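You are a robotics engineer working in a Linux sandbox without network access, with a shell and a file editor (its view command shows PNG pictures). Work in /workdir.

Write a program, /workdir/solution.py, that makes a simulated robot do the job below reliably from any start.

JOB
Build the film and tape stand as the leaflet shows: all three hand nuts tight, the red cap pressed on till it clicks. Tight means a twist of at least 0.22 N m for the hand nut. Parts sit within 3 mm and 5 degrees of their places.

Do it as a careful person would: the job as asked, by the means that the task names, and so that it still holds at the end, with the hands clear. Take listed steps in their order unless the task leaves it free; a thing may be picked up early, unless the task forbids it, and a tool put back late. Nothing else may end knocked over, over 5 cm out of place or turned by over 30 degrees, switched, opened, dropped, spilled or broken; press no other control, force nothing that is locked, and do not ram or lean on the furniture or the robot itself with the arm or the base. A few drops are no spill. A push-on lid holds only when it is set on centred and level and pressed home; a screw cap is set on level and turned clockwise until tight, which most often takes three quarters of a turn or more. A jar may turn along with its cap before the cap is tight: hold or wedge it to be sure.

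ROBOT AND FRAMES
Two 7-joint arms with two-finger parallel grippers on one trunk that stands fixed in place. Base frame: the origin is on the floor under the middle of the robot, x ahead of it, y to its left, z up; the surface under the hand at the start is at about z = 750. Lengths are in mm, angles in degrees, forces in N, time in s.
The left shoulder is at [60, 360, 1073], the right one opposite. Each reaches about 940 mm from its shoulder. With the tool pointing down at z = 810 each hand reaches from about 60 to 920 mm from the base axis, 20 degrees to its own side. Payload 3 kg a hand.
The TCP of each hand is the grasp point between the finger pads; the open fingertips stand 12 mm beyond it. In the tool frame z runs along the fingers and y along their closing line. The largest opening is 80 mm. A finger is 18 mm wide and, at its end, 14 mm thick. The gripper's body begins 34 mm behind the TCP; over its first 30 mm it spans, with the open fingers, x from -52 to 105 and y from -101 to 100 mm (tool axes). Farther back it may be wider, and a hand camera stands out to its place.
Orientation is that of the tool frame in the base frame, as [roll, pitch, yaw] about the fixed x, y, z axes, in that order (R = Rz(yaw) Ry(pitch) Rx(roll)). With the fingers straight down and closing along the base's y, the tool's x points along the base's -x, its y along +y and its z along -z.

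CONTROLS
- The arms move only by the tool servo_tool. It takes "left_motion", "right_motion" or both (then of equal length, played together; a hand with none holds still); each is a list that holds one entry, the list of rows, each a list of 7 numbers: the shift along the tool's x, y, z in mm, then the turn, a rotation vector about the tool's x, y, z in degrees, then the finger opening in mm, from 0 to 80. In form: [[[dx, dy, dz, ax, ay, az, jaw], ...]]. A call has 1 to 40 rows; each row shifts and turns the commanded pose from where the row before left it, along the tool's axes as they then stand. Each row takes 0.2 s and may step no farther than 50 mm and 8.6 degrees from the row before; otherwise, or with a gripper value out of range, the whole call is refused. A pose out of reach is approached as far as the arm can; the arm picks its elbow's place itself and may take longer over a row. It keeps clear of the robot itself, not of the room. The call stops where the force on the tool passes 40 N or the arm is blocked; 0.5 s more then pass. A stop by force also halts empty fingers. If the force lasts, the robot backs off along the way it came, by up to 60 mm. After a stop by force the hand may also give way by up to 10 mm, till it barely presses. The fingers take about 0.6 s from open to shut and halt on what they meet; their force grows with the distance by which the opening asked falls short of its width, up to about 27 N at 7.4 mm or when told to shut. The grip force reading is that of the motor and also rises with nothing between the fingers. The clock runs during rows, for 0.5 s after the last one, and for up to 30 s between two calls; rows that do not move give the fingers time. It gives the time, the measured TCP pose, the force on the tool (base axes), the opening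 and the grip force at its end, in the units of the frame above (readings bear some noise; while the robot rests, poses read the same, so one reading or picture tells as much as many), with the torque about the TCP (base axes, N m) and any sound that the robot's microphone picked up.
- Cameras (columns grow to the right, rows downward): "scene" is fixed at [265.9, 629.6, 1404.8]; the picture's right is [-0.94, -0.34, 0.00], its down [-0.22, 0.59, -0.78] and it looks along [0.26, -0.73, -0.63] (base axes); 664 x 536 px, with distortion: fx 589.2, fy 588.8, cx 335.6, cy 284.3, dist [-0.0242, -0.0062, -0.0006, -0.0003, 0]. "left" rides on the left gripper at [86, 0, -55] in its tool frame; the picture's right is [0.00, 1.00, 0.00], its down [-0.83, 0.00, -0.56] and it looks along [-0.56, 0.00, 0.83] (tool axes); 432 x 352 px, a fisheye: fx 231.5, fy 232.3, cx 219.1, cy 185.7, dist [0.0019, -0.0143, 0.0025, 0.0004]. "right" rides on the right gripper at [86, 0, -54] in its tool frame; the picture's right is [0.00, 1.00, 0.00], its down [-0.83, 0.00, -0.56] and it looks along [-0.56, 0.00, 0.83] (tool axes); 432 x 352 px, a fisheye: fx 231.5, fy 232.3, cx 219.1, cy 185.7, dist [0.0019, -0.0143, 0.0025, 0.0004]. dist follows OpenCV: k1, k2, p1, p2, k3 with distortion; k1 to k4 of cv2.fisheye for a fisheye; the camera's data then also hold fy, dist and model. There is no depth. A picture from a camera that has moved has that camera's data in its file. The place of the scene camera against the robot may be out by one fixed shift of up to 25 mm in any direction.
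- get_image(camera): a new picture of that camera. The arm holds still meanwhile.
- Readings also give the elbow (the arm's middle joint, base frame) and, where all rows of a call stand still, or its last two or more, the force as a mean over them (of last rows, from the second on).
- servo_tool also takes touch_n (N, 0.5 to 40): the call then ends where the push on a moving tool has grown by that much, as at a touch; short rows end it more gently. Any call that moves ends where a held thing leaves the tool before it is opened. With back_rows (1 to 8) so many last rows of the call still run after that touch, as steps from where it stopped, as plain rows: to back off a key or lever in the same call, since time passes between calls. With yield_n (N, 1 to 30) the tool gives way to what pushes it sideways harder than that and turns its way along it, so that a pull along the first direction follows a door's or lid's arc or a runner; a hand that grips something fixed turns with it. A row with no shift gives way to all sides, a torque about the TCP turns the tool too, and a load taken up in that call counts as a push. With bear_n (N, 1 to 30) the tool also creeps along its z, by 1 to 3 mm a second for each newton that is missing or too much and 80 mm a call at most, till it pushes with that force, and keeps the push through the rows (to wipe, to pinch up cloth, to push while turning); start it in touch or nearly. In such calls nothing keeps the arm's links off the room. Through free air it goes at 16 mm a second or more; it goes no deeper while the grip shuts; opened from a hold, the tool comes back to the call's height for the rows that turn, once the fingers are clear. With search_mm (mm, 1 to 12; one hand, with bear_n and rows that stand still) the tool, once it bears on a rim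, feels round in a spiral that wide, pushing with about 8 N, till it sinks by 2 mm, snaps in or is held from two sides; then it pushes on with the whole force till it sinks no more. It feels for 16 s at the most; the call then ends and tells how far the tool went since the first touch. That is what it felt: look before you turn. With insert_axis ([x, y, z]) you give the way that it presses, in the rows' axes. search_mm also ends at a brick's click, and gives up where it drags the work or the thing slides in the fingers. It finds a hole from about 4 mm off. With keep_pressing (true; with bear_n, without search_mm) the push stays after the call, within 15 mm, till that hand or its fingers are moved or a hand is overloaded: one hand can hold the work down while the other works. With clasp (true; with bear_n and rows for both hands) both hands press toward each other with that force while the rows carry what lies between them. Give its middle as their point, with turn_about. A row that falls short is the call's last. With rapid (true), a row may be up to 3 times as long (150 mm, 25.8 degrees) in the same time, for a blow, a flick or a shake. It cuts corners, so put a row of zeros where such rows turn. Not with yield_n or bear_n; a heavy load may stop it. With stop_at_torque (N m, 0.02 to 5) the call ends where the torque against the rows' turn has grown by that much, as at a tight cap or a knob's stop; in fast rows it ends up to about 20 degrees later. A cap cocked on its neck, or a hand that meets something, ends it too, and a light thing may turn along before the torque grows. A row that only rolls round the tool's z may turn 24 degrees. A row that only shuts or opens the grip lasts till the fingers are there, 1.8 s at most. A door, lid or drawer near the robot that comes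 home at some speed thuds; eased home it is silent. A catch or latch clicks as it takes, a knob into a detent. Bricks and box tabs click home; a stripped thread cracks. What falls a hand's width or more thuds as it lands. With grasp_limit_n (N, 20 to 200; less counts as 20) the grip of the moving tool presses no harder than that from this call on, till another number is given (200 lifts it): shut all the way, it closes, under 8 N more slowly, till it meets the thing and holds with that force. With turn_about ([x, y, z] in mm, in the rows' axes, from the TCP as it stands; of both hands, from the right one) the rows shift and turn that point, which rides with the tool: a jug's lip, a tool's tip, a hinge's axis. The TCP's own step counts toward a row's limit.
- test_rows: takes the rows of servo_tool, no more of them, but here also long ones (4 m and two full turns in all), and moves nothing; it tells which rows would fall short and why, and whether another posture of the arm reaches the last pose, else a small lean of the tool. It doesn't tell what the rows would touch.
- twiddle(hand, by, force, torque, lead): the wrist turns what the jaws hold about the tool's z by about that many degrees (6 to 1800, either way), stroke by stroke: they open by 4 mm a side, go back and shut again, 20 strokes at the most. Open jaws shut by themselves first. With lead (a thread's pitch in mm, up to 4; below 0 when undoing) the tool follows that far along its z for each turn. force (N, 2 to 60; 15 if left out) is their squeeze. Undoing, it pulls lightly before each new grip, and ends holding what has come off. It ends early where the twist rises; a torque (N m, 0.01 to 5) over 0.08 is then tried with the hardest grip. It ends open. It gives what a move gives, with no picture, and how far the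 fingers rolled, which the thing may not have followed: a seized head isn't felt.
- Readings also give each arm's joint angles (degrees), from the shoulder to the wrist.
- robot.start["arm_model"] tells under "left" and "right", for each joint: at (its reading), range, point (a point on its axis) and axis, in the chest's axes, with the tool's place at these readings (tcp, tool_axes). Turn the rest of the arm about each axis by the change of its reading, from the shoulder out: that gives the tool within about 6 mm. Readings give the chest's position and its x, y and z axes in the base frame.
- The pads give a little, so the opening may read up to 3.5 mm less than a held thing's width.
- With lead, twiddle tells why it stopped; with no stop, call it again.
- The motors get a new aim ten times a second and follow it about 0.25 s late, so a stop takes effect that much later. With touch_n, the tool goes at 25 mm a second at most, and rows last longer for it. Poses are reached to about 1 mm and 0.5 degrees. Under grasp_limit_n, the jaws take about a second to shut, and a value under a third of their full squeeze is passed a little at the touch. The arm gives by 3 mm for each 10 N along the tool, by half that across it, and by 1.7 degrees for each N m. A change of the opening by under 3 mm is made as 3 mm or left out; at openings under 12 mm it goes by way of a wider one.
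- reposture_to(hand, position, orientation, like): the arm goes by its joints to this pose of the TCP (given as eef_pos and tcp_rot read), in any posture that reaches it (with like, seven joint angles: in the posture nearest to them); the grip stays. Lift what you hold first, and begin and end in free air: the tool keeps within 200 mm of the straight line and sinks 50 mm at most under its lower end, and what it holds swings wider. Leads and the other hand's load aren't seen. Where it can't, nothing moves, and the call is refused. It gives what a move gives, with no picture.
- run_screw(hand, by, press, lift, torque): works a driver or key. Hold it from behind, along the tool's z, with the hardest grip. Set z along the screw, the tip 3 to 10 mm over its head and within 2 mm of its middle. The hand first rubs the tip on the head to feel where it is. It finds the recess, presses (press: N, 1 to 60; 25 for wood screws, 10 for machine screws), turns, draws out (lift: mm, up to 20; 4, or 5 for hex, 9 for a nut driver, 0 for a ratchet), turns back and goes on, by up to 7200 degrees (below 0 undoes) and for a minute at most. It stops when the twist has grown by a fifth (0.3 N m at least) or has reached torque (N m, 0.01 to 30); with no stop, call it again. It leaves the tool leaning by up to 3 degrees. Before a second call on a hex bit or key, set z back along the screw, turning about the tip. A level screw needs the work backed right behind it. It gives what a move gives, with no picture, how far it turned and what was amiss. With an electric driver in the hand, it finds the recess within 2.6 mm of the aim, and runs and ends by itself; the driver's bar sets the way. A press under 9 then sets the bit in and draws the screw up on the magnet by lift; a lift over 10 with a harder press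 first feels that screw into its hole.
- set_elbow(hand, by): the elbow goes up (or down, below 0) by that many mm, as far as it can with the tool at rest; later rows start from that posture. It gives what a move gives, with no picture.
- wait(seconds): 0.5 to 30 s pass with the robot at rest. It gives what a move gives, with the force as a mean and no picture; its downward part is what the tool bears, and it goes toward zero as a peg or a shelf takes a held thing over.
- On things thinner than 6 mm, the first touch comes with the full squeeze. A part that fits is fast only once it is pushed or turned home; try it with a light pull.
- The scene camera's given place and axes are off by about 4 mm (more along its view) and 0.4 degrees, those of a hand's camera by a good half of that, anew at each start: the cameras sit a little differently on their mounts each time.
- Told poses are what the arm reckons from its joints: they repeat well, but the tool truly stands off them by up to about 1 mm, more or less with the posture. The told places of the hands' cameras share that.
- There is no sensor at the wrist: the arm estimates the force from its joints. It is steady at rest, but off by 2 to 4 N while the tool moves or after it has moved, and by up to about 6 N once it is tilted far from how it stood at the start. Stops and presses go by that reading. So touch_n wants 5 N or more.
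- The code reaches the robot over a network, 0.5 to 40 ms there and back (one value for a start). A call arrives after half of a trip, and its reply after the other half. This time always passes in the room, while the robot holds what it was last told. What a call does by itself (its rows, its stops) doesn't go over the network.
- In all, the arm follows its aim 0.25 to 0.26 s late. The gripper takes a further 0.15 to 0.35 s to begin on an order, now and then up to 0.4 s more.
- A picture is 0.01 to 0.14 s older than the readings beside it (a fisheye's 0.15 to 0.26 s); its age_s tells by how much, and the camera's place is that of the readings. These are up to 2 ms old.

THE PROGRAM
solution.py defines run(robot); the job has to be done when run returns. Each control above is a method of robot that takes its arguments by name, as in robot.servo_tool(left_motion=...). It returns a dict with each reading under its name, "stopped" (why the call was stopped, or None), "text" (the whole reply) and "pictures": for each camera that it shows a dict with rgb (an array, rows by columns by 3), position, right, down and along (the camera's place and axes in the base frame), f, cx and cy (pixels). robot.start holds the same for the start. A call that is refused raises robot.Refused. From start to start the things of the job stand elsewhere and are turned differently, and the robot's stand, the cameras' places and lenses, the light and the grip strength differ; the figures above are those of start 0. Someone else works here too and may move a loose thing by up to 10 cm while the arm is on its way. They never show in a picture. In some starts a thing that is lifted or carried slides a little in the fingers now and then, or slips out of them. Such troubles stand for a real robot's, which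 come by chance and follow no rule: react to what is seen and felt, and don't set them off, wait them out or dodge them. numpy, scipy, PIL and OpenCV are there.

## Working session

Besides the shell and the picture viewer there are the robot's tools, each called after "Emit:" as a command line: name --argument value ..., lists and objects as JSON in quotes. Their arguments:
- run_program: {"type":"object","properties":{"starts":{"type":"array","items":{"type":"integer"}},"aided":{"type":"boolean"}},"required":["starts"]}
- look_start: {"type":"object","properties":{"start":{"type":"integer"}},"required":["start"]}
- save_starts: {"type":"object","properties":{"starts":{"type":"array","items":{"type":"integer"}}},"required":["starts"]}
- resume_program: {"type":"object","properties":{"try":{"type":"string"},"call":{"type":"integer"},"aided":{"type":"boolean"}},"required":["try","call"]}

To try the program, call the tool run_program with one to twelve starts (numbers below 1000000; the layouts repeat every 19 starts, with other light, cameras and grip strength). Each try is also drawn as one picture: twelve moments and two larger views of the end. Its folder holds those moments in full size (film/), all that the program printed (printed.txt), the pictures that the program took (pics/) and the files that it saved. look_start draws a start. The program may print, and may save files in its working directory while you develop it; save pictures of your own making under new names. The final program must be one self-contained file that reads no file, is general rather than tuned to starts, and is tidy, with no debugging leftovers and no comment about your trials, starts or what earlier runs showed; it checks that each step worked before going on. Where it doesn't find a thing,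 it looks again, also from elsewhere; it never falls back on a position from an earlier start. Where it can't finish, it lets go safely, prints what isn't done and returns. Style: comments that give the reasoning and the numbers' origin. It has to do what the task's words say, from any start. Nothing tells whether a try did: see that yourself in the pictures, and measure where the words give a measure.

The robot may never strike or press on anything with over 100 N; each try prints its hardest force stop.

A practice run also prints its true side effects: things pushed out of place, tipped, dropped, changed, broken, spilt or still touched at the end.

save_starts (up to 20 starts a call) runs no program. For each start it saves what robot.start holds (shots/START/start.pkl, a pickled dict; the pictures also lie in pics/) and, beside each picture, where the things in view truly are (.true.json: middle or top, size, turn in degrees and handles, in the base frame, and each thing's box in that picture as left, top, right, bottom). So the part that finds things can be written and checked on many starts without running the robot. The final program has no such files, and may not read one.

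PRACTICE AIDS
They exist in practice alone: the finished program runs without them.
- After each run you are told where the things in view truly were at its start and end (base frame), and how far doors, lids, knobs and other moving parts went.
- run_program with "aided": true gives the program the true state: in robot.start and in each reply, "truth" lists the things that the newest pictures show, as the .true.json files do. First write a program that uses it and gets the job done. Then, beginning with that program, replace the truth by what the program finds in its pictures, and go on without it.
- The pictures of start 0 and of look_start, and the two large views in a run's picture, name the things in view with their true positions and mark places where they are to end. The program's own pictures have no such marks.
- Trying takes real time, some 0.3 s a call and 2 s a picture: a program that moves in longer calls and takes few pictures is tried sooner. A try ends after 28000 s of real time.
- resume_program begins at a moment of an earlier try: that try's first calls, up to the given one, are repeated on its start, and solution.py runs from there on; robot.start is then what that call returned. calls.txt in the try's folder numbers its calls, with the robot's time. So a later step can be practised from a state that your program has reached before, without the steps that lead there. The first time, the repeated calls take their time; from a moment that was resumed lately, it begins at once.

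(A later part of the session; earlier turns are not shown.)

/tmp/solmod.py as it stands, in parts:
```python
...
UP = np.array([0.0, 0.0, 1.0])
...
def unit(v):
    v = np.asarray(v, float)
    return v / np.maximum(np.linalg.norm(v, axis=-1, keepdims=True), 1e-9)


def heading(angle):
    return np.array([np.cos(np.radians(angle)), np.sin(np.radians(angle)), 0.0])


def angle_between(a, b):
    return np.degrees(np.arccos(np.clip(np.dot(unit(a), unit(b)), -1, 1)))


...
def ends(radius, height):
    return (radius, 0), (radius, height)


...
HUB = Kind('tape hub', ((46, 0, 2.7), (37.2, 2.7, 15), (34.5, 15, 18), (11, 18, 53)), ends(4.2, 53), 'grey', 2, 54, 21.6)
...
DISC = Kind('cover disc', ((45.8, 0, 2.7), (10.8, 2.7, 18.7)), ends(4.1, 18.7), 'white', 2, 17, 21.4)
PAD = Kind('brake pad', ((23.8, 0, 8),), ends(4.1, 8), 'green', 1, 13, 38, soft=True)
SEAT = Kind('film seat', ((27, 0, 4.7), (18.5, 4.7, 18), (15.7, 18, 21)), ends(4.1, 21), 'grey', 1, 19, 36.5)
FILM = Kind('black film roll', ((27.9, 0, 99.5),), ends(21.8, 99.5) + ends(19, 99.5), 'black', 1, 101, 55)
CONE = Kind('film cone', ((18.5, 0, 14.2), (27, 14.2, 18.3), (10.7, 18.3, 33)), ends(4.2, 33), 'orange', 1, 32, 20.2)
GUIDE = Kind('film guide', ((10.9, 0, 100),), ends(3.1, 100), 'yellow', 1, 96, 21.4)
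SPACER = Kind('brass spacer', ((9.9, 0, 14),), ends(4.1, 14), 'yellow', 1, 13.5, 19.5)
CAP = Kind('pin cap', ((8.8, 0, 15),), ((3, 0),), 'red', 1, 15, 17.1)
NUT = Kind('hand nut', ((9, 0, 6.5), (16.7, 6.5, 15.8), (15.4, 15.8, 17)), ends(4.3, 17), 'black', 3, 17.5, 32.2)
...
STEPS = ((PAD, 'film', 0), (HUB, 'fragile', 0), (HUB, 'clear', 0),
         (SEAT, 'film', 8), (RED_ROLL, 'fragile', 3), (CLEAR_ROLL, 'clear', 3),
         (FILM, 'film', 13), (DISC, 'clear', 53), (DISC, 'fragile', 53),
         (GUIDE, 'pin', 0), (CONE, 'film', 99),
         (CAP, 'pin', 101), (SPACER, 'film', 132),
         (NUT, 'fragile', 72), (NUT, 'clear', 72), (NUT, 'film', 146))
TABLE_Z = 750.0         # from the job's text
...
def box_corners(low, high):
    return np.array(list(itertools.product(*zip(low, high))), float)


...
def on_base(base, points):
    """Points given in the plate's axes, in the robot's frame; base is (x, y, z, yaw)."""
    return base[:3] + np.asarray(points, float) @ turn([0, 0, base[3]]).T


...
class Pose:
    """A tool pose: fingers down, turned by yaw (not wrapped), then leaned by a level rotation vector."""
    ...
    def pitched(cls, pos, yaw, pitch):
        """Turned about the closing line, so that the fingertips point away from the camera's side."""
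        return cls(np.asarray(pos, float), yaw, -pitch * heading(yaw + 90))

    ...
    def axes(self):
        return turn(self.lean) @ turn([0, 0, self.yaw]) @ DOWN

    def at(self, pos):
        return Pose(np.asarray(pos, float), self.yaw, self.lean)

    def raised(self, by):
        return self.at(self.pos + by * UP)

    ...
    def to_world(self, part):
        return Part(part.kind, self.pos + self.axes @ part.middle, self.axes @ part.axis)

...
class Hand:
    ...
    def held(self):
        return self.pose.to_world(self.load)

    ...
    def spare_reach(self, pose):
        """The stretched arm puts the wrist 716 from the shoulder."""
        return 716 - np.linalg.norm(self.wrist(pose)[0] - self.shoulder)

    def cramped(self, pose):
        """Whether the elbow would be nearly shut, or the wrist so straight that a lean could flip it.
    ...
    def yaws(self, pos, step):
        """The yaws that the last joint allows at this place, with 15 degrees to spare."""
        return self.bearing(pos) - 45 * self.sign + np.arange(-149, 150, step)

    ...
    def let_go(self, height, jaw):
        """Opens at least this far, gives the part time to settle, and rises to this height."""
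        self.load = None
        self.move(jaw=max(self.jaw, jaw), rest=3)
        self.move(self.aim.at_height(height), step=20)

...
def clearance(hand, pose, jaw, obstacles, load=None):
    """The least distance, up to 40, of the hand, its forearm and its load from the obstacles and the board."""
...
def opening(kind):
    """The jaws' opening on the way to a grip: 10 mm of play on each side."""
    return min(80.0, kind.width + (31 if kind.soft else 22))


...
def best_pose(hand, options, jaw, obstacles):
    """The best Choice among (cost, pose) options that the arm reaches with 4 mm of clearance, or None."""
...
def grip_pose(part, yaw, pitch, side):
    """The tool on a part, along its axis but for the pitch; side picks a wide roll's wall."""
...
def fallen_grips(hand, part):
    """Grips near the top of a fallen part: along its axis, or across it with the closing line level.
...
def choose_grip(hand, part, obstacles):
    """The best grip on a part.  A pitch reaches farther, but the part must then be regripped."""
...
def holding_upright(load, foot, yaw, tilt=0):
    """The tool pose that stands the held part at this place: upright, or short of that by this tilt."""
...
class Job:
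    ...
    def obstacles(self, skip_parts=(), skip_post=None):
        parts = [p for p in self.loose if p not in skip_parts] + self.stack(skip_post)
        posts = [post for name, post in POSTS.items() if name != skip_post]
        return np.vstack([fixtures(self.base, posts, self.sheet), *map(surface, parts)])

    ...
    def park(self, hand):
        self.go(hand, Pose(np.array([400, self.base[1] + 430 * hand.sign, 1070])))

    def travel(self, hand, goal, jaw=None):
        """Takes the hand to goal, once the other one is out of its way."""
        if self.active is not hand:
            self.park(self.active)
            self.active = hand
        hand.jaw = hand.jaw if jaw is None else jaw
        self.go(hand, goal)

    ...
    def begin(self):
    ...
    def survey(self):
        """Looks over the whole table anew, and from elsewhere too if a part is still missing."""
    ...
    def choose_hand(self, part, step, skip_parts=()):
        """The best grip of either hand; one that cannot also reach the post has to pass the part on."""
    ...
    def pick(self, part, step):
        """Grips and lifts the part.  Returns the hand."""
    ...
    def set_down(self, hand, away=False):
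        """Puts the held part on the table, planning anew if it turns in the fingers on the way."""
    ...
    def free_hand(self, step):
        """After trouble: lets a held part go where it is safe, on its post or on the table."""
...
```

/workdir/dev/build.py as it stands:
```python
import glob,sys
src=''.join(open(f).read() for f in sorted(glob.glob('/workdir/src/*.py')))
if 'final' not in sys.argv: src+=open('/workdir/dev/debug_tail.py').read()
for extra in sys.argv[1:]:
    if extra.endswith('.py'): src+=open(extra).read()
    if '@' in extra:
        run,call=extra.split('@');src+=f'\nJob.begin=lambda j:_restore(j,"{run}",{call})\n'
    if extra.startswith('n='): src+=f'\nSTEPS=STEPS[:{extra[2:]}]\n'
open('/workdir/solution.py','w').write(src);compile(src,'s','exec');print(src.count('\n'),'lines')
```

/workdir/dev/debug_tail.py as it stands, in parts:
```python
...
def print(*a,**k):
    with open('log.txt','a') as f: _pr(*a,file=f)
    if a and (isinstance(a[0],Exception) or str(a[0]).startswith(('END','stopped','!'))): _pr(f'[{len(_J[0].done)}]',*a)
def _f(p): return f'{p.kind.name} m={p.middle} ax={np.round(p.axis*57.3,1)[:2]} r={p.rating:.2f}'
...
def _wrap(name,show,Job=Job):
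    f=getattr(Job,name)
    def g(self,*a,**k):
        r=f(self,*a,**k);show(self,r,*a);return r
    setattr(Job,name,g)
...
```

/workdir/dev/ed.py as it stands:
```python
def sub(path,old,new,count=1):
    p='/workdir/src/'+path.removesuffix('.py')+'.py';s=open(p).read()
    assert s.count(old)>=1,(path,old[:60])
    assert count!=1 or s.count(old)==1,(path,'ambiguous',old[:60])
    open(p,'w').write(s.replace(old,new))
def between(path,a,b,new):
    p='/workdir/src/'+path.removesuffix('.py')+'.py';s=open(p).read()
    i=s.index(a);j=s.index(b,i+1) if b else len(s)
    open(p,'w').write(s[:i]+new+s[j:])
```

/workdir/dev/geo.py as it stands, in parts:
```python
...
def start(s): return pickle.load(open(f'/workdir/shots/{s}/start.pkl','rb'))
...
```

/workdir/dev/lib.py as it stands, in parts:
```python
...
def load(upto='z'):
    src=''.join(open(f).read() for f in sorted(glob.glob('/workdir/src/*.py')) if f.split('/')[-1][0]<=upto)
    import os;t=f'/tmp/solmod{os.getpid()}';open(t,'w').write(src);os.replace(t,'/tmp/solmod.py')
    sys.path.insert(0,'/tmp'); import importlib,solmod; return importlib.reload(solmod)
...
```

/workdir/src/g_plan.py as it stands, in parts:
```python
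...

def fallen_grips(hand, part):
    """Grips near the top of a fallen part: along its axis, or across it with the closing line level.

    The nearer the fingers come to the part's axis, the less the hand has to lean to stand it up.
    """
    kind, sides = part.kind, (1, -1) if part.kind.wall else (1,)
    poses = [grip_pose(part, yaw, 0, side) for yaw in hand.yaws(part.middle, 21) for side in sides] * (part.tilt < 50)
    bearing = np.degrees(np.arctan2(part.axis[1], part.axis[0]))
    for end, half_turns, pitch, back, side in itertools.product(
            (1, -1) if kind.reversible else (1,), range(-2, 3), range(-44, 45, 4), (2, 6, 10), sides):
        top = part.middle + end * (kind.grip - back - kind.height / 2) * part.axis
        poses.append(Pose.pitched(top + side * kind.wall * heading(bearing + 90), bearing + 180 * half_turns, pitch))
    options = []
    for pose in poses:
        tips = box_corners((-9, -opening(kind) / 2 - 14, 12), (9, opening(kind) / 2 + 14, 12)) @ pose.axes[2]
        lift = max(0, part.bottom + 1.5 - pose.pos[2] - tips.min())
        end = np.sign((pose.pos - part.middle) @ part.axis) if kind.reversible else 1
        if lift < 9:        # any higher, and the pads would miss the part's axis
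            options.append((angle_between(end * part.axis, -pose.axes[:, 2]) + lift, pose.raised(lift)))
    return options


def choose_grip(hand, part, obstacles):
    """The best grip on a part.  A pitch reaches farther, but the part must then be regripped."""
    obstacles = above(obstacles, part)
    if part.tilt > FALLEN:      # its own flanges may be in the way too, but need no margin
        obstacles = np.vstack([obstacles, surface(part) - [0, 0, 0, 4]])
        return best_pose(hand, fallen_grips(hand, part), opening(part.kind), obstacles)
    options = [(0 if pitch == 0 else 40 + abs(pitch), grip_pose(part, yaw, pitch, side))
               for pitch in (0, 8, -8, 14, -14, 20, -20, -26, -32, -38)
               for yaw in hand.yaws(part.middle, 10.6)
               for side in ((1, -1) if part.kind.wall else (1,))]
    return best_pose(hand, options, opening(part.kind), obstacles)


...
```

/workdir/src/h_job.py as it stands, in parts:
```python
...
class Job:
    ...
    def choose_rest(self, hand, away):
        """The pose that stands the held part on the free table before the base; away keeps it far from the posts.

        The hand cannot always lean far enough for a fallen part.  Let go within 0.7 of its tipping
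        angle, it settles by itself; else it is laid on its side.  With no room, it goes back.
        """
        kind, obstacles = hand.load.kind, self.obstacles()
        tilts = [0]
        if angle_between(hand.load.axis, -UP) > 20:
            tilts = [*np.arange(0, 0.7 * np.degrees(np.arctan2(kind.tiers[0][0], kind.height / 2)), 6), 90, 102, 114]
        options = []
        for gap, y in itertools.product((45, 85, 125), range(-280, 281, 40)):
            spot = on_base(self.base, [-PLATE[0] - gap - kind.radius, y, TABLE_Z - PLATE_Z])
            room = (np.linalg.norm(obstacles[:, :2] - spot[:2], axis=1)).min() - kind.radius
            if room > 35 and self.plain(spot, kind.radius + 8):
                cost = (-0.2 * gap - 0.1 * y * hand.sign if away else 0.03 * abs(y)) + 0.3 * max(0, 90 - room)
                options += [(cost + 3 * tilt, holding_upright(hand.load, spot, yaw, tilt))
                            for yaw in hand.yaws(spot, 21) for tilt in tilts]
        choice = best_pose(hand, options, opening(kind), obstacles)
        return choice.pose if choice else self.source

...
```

```bash
cd /workdir && cat > /tmp/e2.py <<'E'
from ed import *
sub('g_plan','''for side in sides] * (part.tilt < 50)''','''for side in sides if part.tilt < 50]''')
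E
dev/py /tmp/e2.py; dev/py dev/planfall.py 1; cat /tmp/pa1.txt | cut -c1-330
```

```text
black film roll t90 [-161.  -87.] phi=78 foot=[-96.8  -0.   20.6] -> tilt 0 at [410.1 -40.  849. ] y-96 lean[77.6 -7.9] roll:l(103,y-17,p12,s234) 2s
black film roll t90 [-105.  225.] phi=82 foot=[-98.   -0.   13.8] -> tilt 0 at [310.1 -90.  849. ] y-108 lean[ 78.  -25.3] roll:l(99,y11,p8,s418) 2s
black film roll t90 [212. 415.] phi=74 foot=[95.2  0.  27.3] -> tilt 12 at [ 292.3 -100.3  852.6] y-150 lean[-31.1  53.7] roll:l(90,y-9,p16,s16) 3s
black film roll t90 [ 54. 249.] phi=46 foot=[68.3 -0.  66. ] -> tilt 0 at [310.1 -90.  845. ] y132 lean[34.1 30.9] roll:r(69,y131,p44,s20) 2s
black film roll t90 [-203.   26.] phi=46 foot=[68.3 -0.  66. ] -> tilt 0 at [310.1 -40.  845. ] y-147 lean[-25.1  38.6] roll:l(58,y-105,p44,s183) 1s
black film roll t90 [-193.  127.] phi=46 foot=[71.2 -0.  68.8] -> tilt 0 at [ 310.1 -140.   849. ] y-152 lean[-21.3  40.8] roll:l(62,y-143,p44,s281) 2s
black film roll t90 [-106.  306.] phi=46 foot=[68.3  0.  66. ] -> tilt 0 at [310.1 -40.  845. ] y-147 lean[-25.1  38.6] roll:l(52,y-87,p44,s315) 2s
black film roll t90 [-136.  272.] phi=50 foot=[75.8 -0.  63.6] -> tilt 0 at [310.1 -40.  849. ] y-147 lean[-27.2  41.9] roll:l(56,y-21,p40,s243) 2s
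film guide t90 [156. 325.] phi=54 foot=[72.8 -0.  59.8] -> tilt 0 at [331.9 -87.1 844. ] y-148 lean[-28.4  45.9] guide:l(65,y46,p36,s53) 1s
film guide t90 [ -96. -256.] phi=50 foot=[68.4  0.  64.7] -> tilt 0 at [380.7 -44.3 844. ] y130 lean[38.2 32.3] guide:r(70,y-40,p40,s225) 1s
film guide t90 [ 204. -315.] phi=66 foot=[83.7  0.  43. ] -> tilt 6 at [374.1 -36.5 845.2] y130 lean[45.8 38.8] guide:r(85,y-96,p24,s81) 2s
brass spacer t90 [174. -70.] phi=54 foot=[ 5.4 -0.  12.1] -> tilt 36 at [376.9 -89.2 769. ] y146 lean[10. 15.] spacer:r(98,y122,p36,s97) 6s
pin cap t90 [ 76. 377.] phi=78 foot=[-3.6 -0.   7.2] -> tilt 90 at [374.2 -40.6 765.1] y7 lean[  1.4 -11.9] cap:l(88,y28,p12,s233) 5s
pin cap t180 [170. 144.] phi=160 foot=[-0.3 -0.   0.8] -> tilt 180 at [692.6   4.3 768.9] y-182 lean[ -0.6 -20. ] CLEAR nut:l(11,y-25,p0,s33) down[-202.  280.] cap:l(176,y-182,p20,s121) 5s
tape hub t136 [-127.  298.] FAIL no hand gets at the tape hub  5s
tape hub t108 [ 143. -302.] phi=84 foot=[51.7  0.   5.4] -> tilt 36 at [267.8  18.7 819.1] y142 lean[29.4 37.9] CLEAR guide:r(-3,y4,p0,s151) down[-196. -120.] hub:r(91,y45,p24,s105) 4s
tape hub t60 [  84. -289.] phi=68 foot=[40.8 -0.  16.5] -> tilt 30 at [275.4 -25.6 811.1] y139 lean[24.9 28.7] hub:r(80,y53,p8,s260) 4s
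cover disc t22 [-217. -214.] phi=0 foot=[-0. -0. 17.] -> tilt 0 at [292.2  60.  767. ] y-1 lean[ 0. -0.] disc:r(34,y-1,p22,s395) 1s
hand nut t50 [ 58. 279.] phi=10 foot=[ 2.7 -0.  15.3] -> tilt 0 at [321.3 -40.  765.5] y1 lean[  0.2 -10. ] nut:l(17,y33,p40,s144) 1s
hand nut t180 [  19. -273.] phi=160 foot=[-0.4 -0.  -1.1] -> tilt 114 at [421.3   9.  771.2] y89 lean[-46.    1.1] nut:r(179,y89,p20,s211) 5s
film cone t100 [-107. -384.] FAIL no hand gets at the film cone  4s
brake pad t20 [ -95. -167.] phi=16 foot=[1.9 0.  6.7] -> tilt 0 at [314.2 -40.  757. ] y158 lean[ 6.1 14.8] pad:r(27,y23,p4,s377) 1s
red tape roll t20 [  3. 257.] phi=0 foot=[-0.  44.  50.5] -> tilt 0 at [ 298.5 -182.8  800.5] y14 lean[ 0. -0.]  1s
```

```bash
cd /workdir && cat /tmp/pa1.txt | cut -c1-400; cat > /tmp/e3.py <<'E'
from ed import *
between('g_plan','def fallen_grips(','def choose_grip(','''def fallen_grips(hand, part):
    """Grips near the top of a fallen part: along its axis, or across it with the closing line level.

    The nearer the fingers come to the part's axis, the less the hand has to lean to stand it up.
    """
    kind, sides = part.kind, (1, -1) if part.kind.wall else (1,)
    poses = [grip_pose(part, yaw, 0, side) for yaw in hand.yaws(part.middle, 21) for side in sides if part.tilt < 50]
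    bearing = np.degrees(np.arctan2(part.axis[1], part.axis[0]))
    for end, half_turns, pitch, back, side in itertools.product(
            (1, -1) if kind.reversible else (1,), range(-2, 3), range(-44, 45, 4), (0, 4, 8, 12), sides):
        top = part.middle + end * (kind.grip - back - kind.height / 2) * part.axis
        poses.append(Pose.pitched(top + side * kind.wall * heading(bearing + 90), bearing + 180 * half_turns, pitch))
    _, low, high = min(kind.tiers, key=lambda tier: abs(2 * tier[0] - kind.width))
    gripped = part.foot + np.arange(low, high)[:, None] * part.axis
    tips = box_corners((-9, -opening(kind) / 2 - 14, 12), (9, opening(kind) / 2 + 14, 12))
    options = []
    for pose in poses:
        pose = pose.raised(max(0, part.bottom + 1.5 - pose.pos[2] - (tips @ pose.axes[2]).min()))
        x, _, z = ((gripped - pose.pos) @ pose.axes).T
        contact = np.sum((abs(x) < 8) & (-5 < z) & (z < 11.5))      # the length of it that lies between the pads
        end = np.sign((pose.pos - part.middle) @ part.axis) if kind.reversible else 1
        if contact >= 6:
            options.append((2 * angle_between(end * part.axis, -pose.axes[:, 2]) + 2 * max(0, 16 - contact), pose))
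    return options


''')
sub('h_job','''        choice = best_pose(hand, options, opening(kind), obstacles)
        return choice.pose if choice else self.source''','''        options = [(cost, pose) for cost, pose in options if np.linalg.norm(pose.lean) < 58]    # the elbow stays high
        choice = best_pose(hand, options, opening(kind), obstacles)
        return choice.pose if choice else self.source''')
E
dev/py /tmp/e3.py; dev/py dev/planfall.py 1
```

```text
0 13s pad:r(87,y51,p20,s61) down[-209.    0.] nut:r(17,y162,p0,s117)
1 16s seat:r(64,y34,p20,s26) down[-212.    0.] spacer:r(43,y206,p0,s54) nut:l(15,y-142,p0,s47)
2 11s cap:r(32,y-41,p0,s17) spacer:r(19,y-34,p0,s54) nut:l(57,y-16,p8,s14) down[-202.    0.]
3 13s pad:r(52,y7,p14,s22) down[-209.    0.] seat:r(15,y59,p0,s167) spacer:r(26,y179,p0,s131) nut:r(35,y158,p0,s84) nut:r(36,y152,p0,s62)
4 21s pad:r(60,y131,p14,s227) down[-209.    0.] cap:r(21,y-1,p0,s106) nut:l(25,y-23,p0,s47) nut:l(15,y5,p0,s8) nut:r(57,y180,p14,s145) down[-202.    0.]
5 10s 
6 17s cap:l(68,y-181,p20,s133) down[-194.    0.]
7 25s CLEAR guide:r(-3,y-3,p0,s48) down[-196. -280.] DRAG [-22. -28.   0.] cost11 y-97 p14 pad:r(54,y28,p14,s14) down[-209.    0.] nut:l(55,y-3,p14,s22) down[-202.  -40.] nut:l(89,y-32,p8,s23) down[-202.    0.]
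8 16s CLEAR guide:r(-3,y4,p0,s51) down[-196. -280.] DRAG [ -8. -50.   0.] cost26 y174 p26 CLEAR roll:r(-8,y4,p0,s104) down[-213. -160.] pad:r(82,y181,p32,s5) down[-209.    0.] cap:r(69,y170,p8,s22) down[-194.    0.] spacer:r(15,y145,p0,s66) nut:r(67,y-8,p14,s15) down[-202.   40.]
black film roll t90 [-161.  -87.] phi=78 foot=[-91.    0.   19.3] -> tilt 90 at [318.3 -54.9 777.9] y9 lean[  1.9 -11.8] roll:l(187,y-17,p12,s230) 1s
black film roll t90 [-105.  225.] phi=82 foot=[-88.1   0.   12.4] -> tilt 90 at [221.2 -85.4 777.9] y-3 lean[-0.4 -8. ] roll:l(186,y11,p8,s412) 1s
black film roll t90 [212. 415.] phi=70 foot=[87.4 -0.  31.8] -> tilt 12 at [335.1 -22.2 846.8] y-141 lean[-36.6  45. ] roll:l(165,y-9,p20,s7) 1s
black film roll t90 [ 54. 249.] phi=46 foot=[66.9 -0.  64.6] -> tilt 0 at [310.1 -90.  843. ] y132 lean[34.1 30.9] roll:r(118,y131,p44,s20) 1s
black film roll t90 [-203.   26.] phi=46 foot=[66.9  0.  64.6] -> tilt 0 at [310.1 -40.  843. ] y-147 lean[-25.1  38.6] roll:l(106,y-105,p44,s185) 1s
black film roll t90 [-193.  127.] phi=46 foot=[66.9  0.  64.6] -> tilt 0 at [ 310.1 -140.   843. ] y-152 lean[-21.3  40.8] roll:l(110,y-143,p44,s284) 1s
black film roll t90 [-106.  306.] phi=46 foot=[66.9  0.  64.6] -> tilt 0 at [310.1 -40.  843. ] y-147 lean[-25.1  38.6] roll:l(101,y-87,p44,s316) 1s
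black film roll t90 [-136.  272.] phi=46 foot=[66.9 -0.  64.6] -> tilt 0 at [310.1 -40.  843. ] y-147 lean[-25.1  38.6] roll:l(100,y-21,p44,s234) 1s
film guide t90 [156. 325.] phi=50 foot=[70.  0. 66.] -> tilt 0 at [331.8 -87.1 846. ] y-148 lean[-26.3  42.5] guide:l(110,y46,p40,s41) 1s
film guide t90 [ -96. -256.] phi=50 foot=[70.  0. 66.] -> tilt 0 at [380.7 -44.3 846. ] y130 lean[38.2 32.3] guide:r(114,y-40,p40,s223) 1s
film guide t90 [ 204. -315.] phi=66 foot=[85.6  0.  43.8] -> tilt 90 at [380.   56.  766.1] y88 lean[-24.    0.7] guide:r(146,y-96,p24,s81) 1s
brass spacer t90 [174. -70.] phi=54 foot=[ 3.8 -0.  10.9] -> tilt 36 at [377.9 -89.9 767.4] y146 lean[10. 15.] spacer:r(153,y122,p36,s97) 5s
pin cap t90 [ 76. 377.] phi=78 foot=[-5.5 -0.   7.6] -> tilt 90 at [372.2 -40.8 765.1] y7 lean[  1.4 -11.9] cap:l(163,y28,p12,s235) 2s
pin cap t180 [170. 144.] phi=160 foot=[-0.3 -0.   0.8] -> tilt 180 at [692.6   4.3 768.9] y-182 lean[ -0.6 -20. ] CLEAR nut:l(11,y-25,p0,s33) down[-202.  280.] cap:l(338,y-182,p20,s121) 3s
tape hub t136 [-127.  298.] FAIL no hand gets at the tape hub  6s
tape hub t108 [ 143. -302.] phi=80 foot=[45.3 -0.   8. ] -> tilt 36 at [270.6  16.6 814.3] y142 lean[27.  34.8] CLEAR guide:r(-3,y4,p0,s151) down[-196. -120.] hub:r(176,y45,p28,s98) 2s
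tape hub t60 [  84. -289.] phi=64 foot=[37.7 -0.  18.4] -> tilt 24 at [279.1 -28.8 807.1] y139 lean[26.2 30.2] hub:r(143,y53,p4,s253) 2s
cover disc t22 [-217. -214.] phi=0 foot=[-0. -0. 17.] -> tilt 0 at [292.2  60.  767. ] y-1 lean[ 0. -0.] disc:r(40,y-1,p22,s395) 0s
hand nut t50 [ 58. 279.] phi=6 foot=[ 1.8  0.  17.4] -> tilt 0 at [321.3 -40.  767.5] y22 lean[ 2.3 -5.6] nut:l(37,y33,p44,s130) 1s
hand nut t180 [  19. -273.] phi=160 foot=[-0.4 -0.  -1.1] -> tilt 114 at [421.3   9.  771.2] y89 lean[-46.    1.1] nut:r(351,y89,p20,s211) 3s
film cone t100 [-107. -384.] phi=96 foot=[31.8  0.  -3.3] -> tilt 90 at [392.8 -36.8 777. ] y6 lean[ 0.6 -6. ] cone:r(241,y3,p4,s354) 1s
brake pad t20 [ -95. -167.] phi=16 foot=[ 1.3 -0.   6.1] -> tilt 0 at [314.6 -40.2 756.2] y158 lean[ 6.1 14.8] pad:r(58,y23,p4,s378) 1s
red tape roll t20 [  3. 257.] phi=0 foot=[-0.  44.  42.5] -> tilt 0 at [ 298.5 -182.8  792.5] y14 lean[ 0. -0.]  1s
```

```bash
cd /workdir && cat > /tmp/e4.py <<'E'
from ed import *
between('h_job','''                options += [(cost + 3 * tilt''','''        choice = best_pose(hand, options, opening(kind), obstacles)
        return choice.pose if''','''                for yaw, tilt in itertools.product(hand.yaws(spot, 21), tilts):
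                    pose = holding_upright(hand.load, spot, yaw, tilt)
                    # Laid crosswise, it leaves room for a hand at its ends.  The lean's limit keeps the elbow high.
                    lengthwise = abs(pose.to_world(hand.load).axis[0]) if tilt >= 90 else 0
                    if np.linalg.norm(pose.lean) < 58:
                        options.append((cost + 3 * tilt + 60 * lengthwise, pose))
''')
E
dev/py /tmp/e4.py
cat > /tmp/x8.py <<'E'
def _truth(kind):
    T={}
    for d in _LOG[-6:]:
        for t in d['truth'] or ():
            if t['name']==kind.name: T[tuple(t['centre'])]=t.get('tilt')
    return T
def build(self):
    self.begin()
    rng=np.random.default_rng(int(abs(self.hands[0].robot.start['left_eef_pos'][0]*10)))
    others=[GUIDE,SPACER,CAP,NUT,HUB,PAD,CONE,SEAT,DISC,GUIDE,SPACER,CAP]
    kinds=[FILM,others[rng.integers(len(others))]]
    for kind in kinds:
        step=next(s for s in STEPS if s[0] is kind)
        try:
            part=min((p for p in self.loose if p.kind is kind),key=lambda p:getattr(self.choose_hand(p,None),'cost',1e3))
            h=self.pick(part,None);obs=self.obstacles();orig=[p.middle.copy() for p in self.loose]
            plate=kind not in(FILM,GUIDE,SPACER,CAP)
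            for k in range(2000):
                spot=(rng.uniform(-50,50),rng.uniform(-160,160)) if plate else (rng.uniform(-200,200),rng.uniform(-400,400))
                yaw=h.bearing(self.base[:3])+rng.uniform(-60,60);lean=(rng.uniform(0,10) if plate else 40 if kind.height>50 else 62)*heading(rng.uniform(0,360))
                p=Pose(on_base(self.base,[*spot,0]),yaw,lean);p=p.at(p.pos+(p.pos-p.to_world(h.load).middle)*[1,1,0])
                p=p.raised(TABLE_Z+(45 if plate else 24)-p.to_world(h.load).bottom);w=p.to_world(h.load)
                fall=w.middle+unit(w.axis*[1,1,0])*kind.height/2
                if clearance(h,p,80,obs,h.load)>12 and h.spare_reach(p)>10 and not h.cramped(p) and (plate or np.linalg.norm(obs[:,:2]-fall[:2],axis=1).min()>kind.size+10): break
            self.travel(h,p);print('! drop',kind.name,np.round(spot),round(h.held.bottom),round(h.held.tilt));h.let_go(p.pos[2]+60,opening(kind))
            need=True
            for k in range(5):
                try:
                    if need: self.survey();need=False
                    parts=[p for p in self.loose if p.kind is kind and not any(np.linalg.norm(p.middle-o)<10 for o in orig)]
                    if not parts: print('! not found',_truth(kind));break
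                    print('! found',_f(parts[0]),round(parts[0].tilt),_truth(kind))
                    h=self.pick(parts[0],step);a=angle_between(h.load.axis,-UP);print('! held',round(a),_truth(kind))
                    self.set_down(h)
                    if a<6: print('! OK');break
                except Trouble as t:
                    print(t);self.free_hand(step);need=True
        except Trouble as t: print(t);self.active.let_go(1000,80)
    self.park(self.active)
Job.build=build
E
cat >> dev/debug_tail.py <<'E'
_aw=any_way_up
def any_way_up(views,kind,spot,*a):
    p=_aw(views,kind,spot,*a);print(f'  anyway v{[v.n for v in views]} {spot} -> {_f(p)} t{p.tilt:.0f} e{p.evidence:.0f}');return p
_wrap('choose_rest',lambda j,r,h,a:print(f'  rest {r.pos} y{r.yaw:.0f} lean{r.lean[:2]} tilt {r.to_world(h.load).tilt:.0f}'))
E
python3 dev/build.py /tmp/x8.py
```

```text
2006 lines
```

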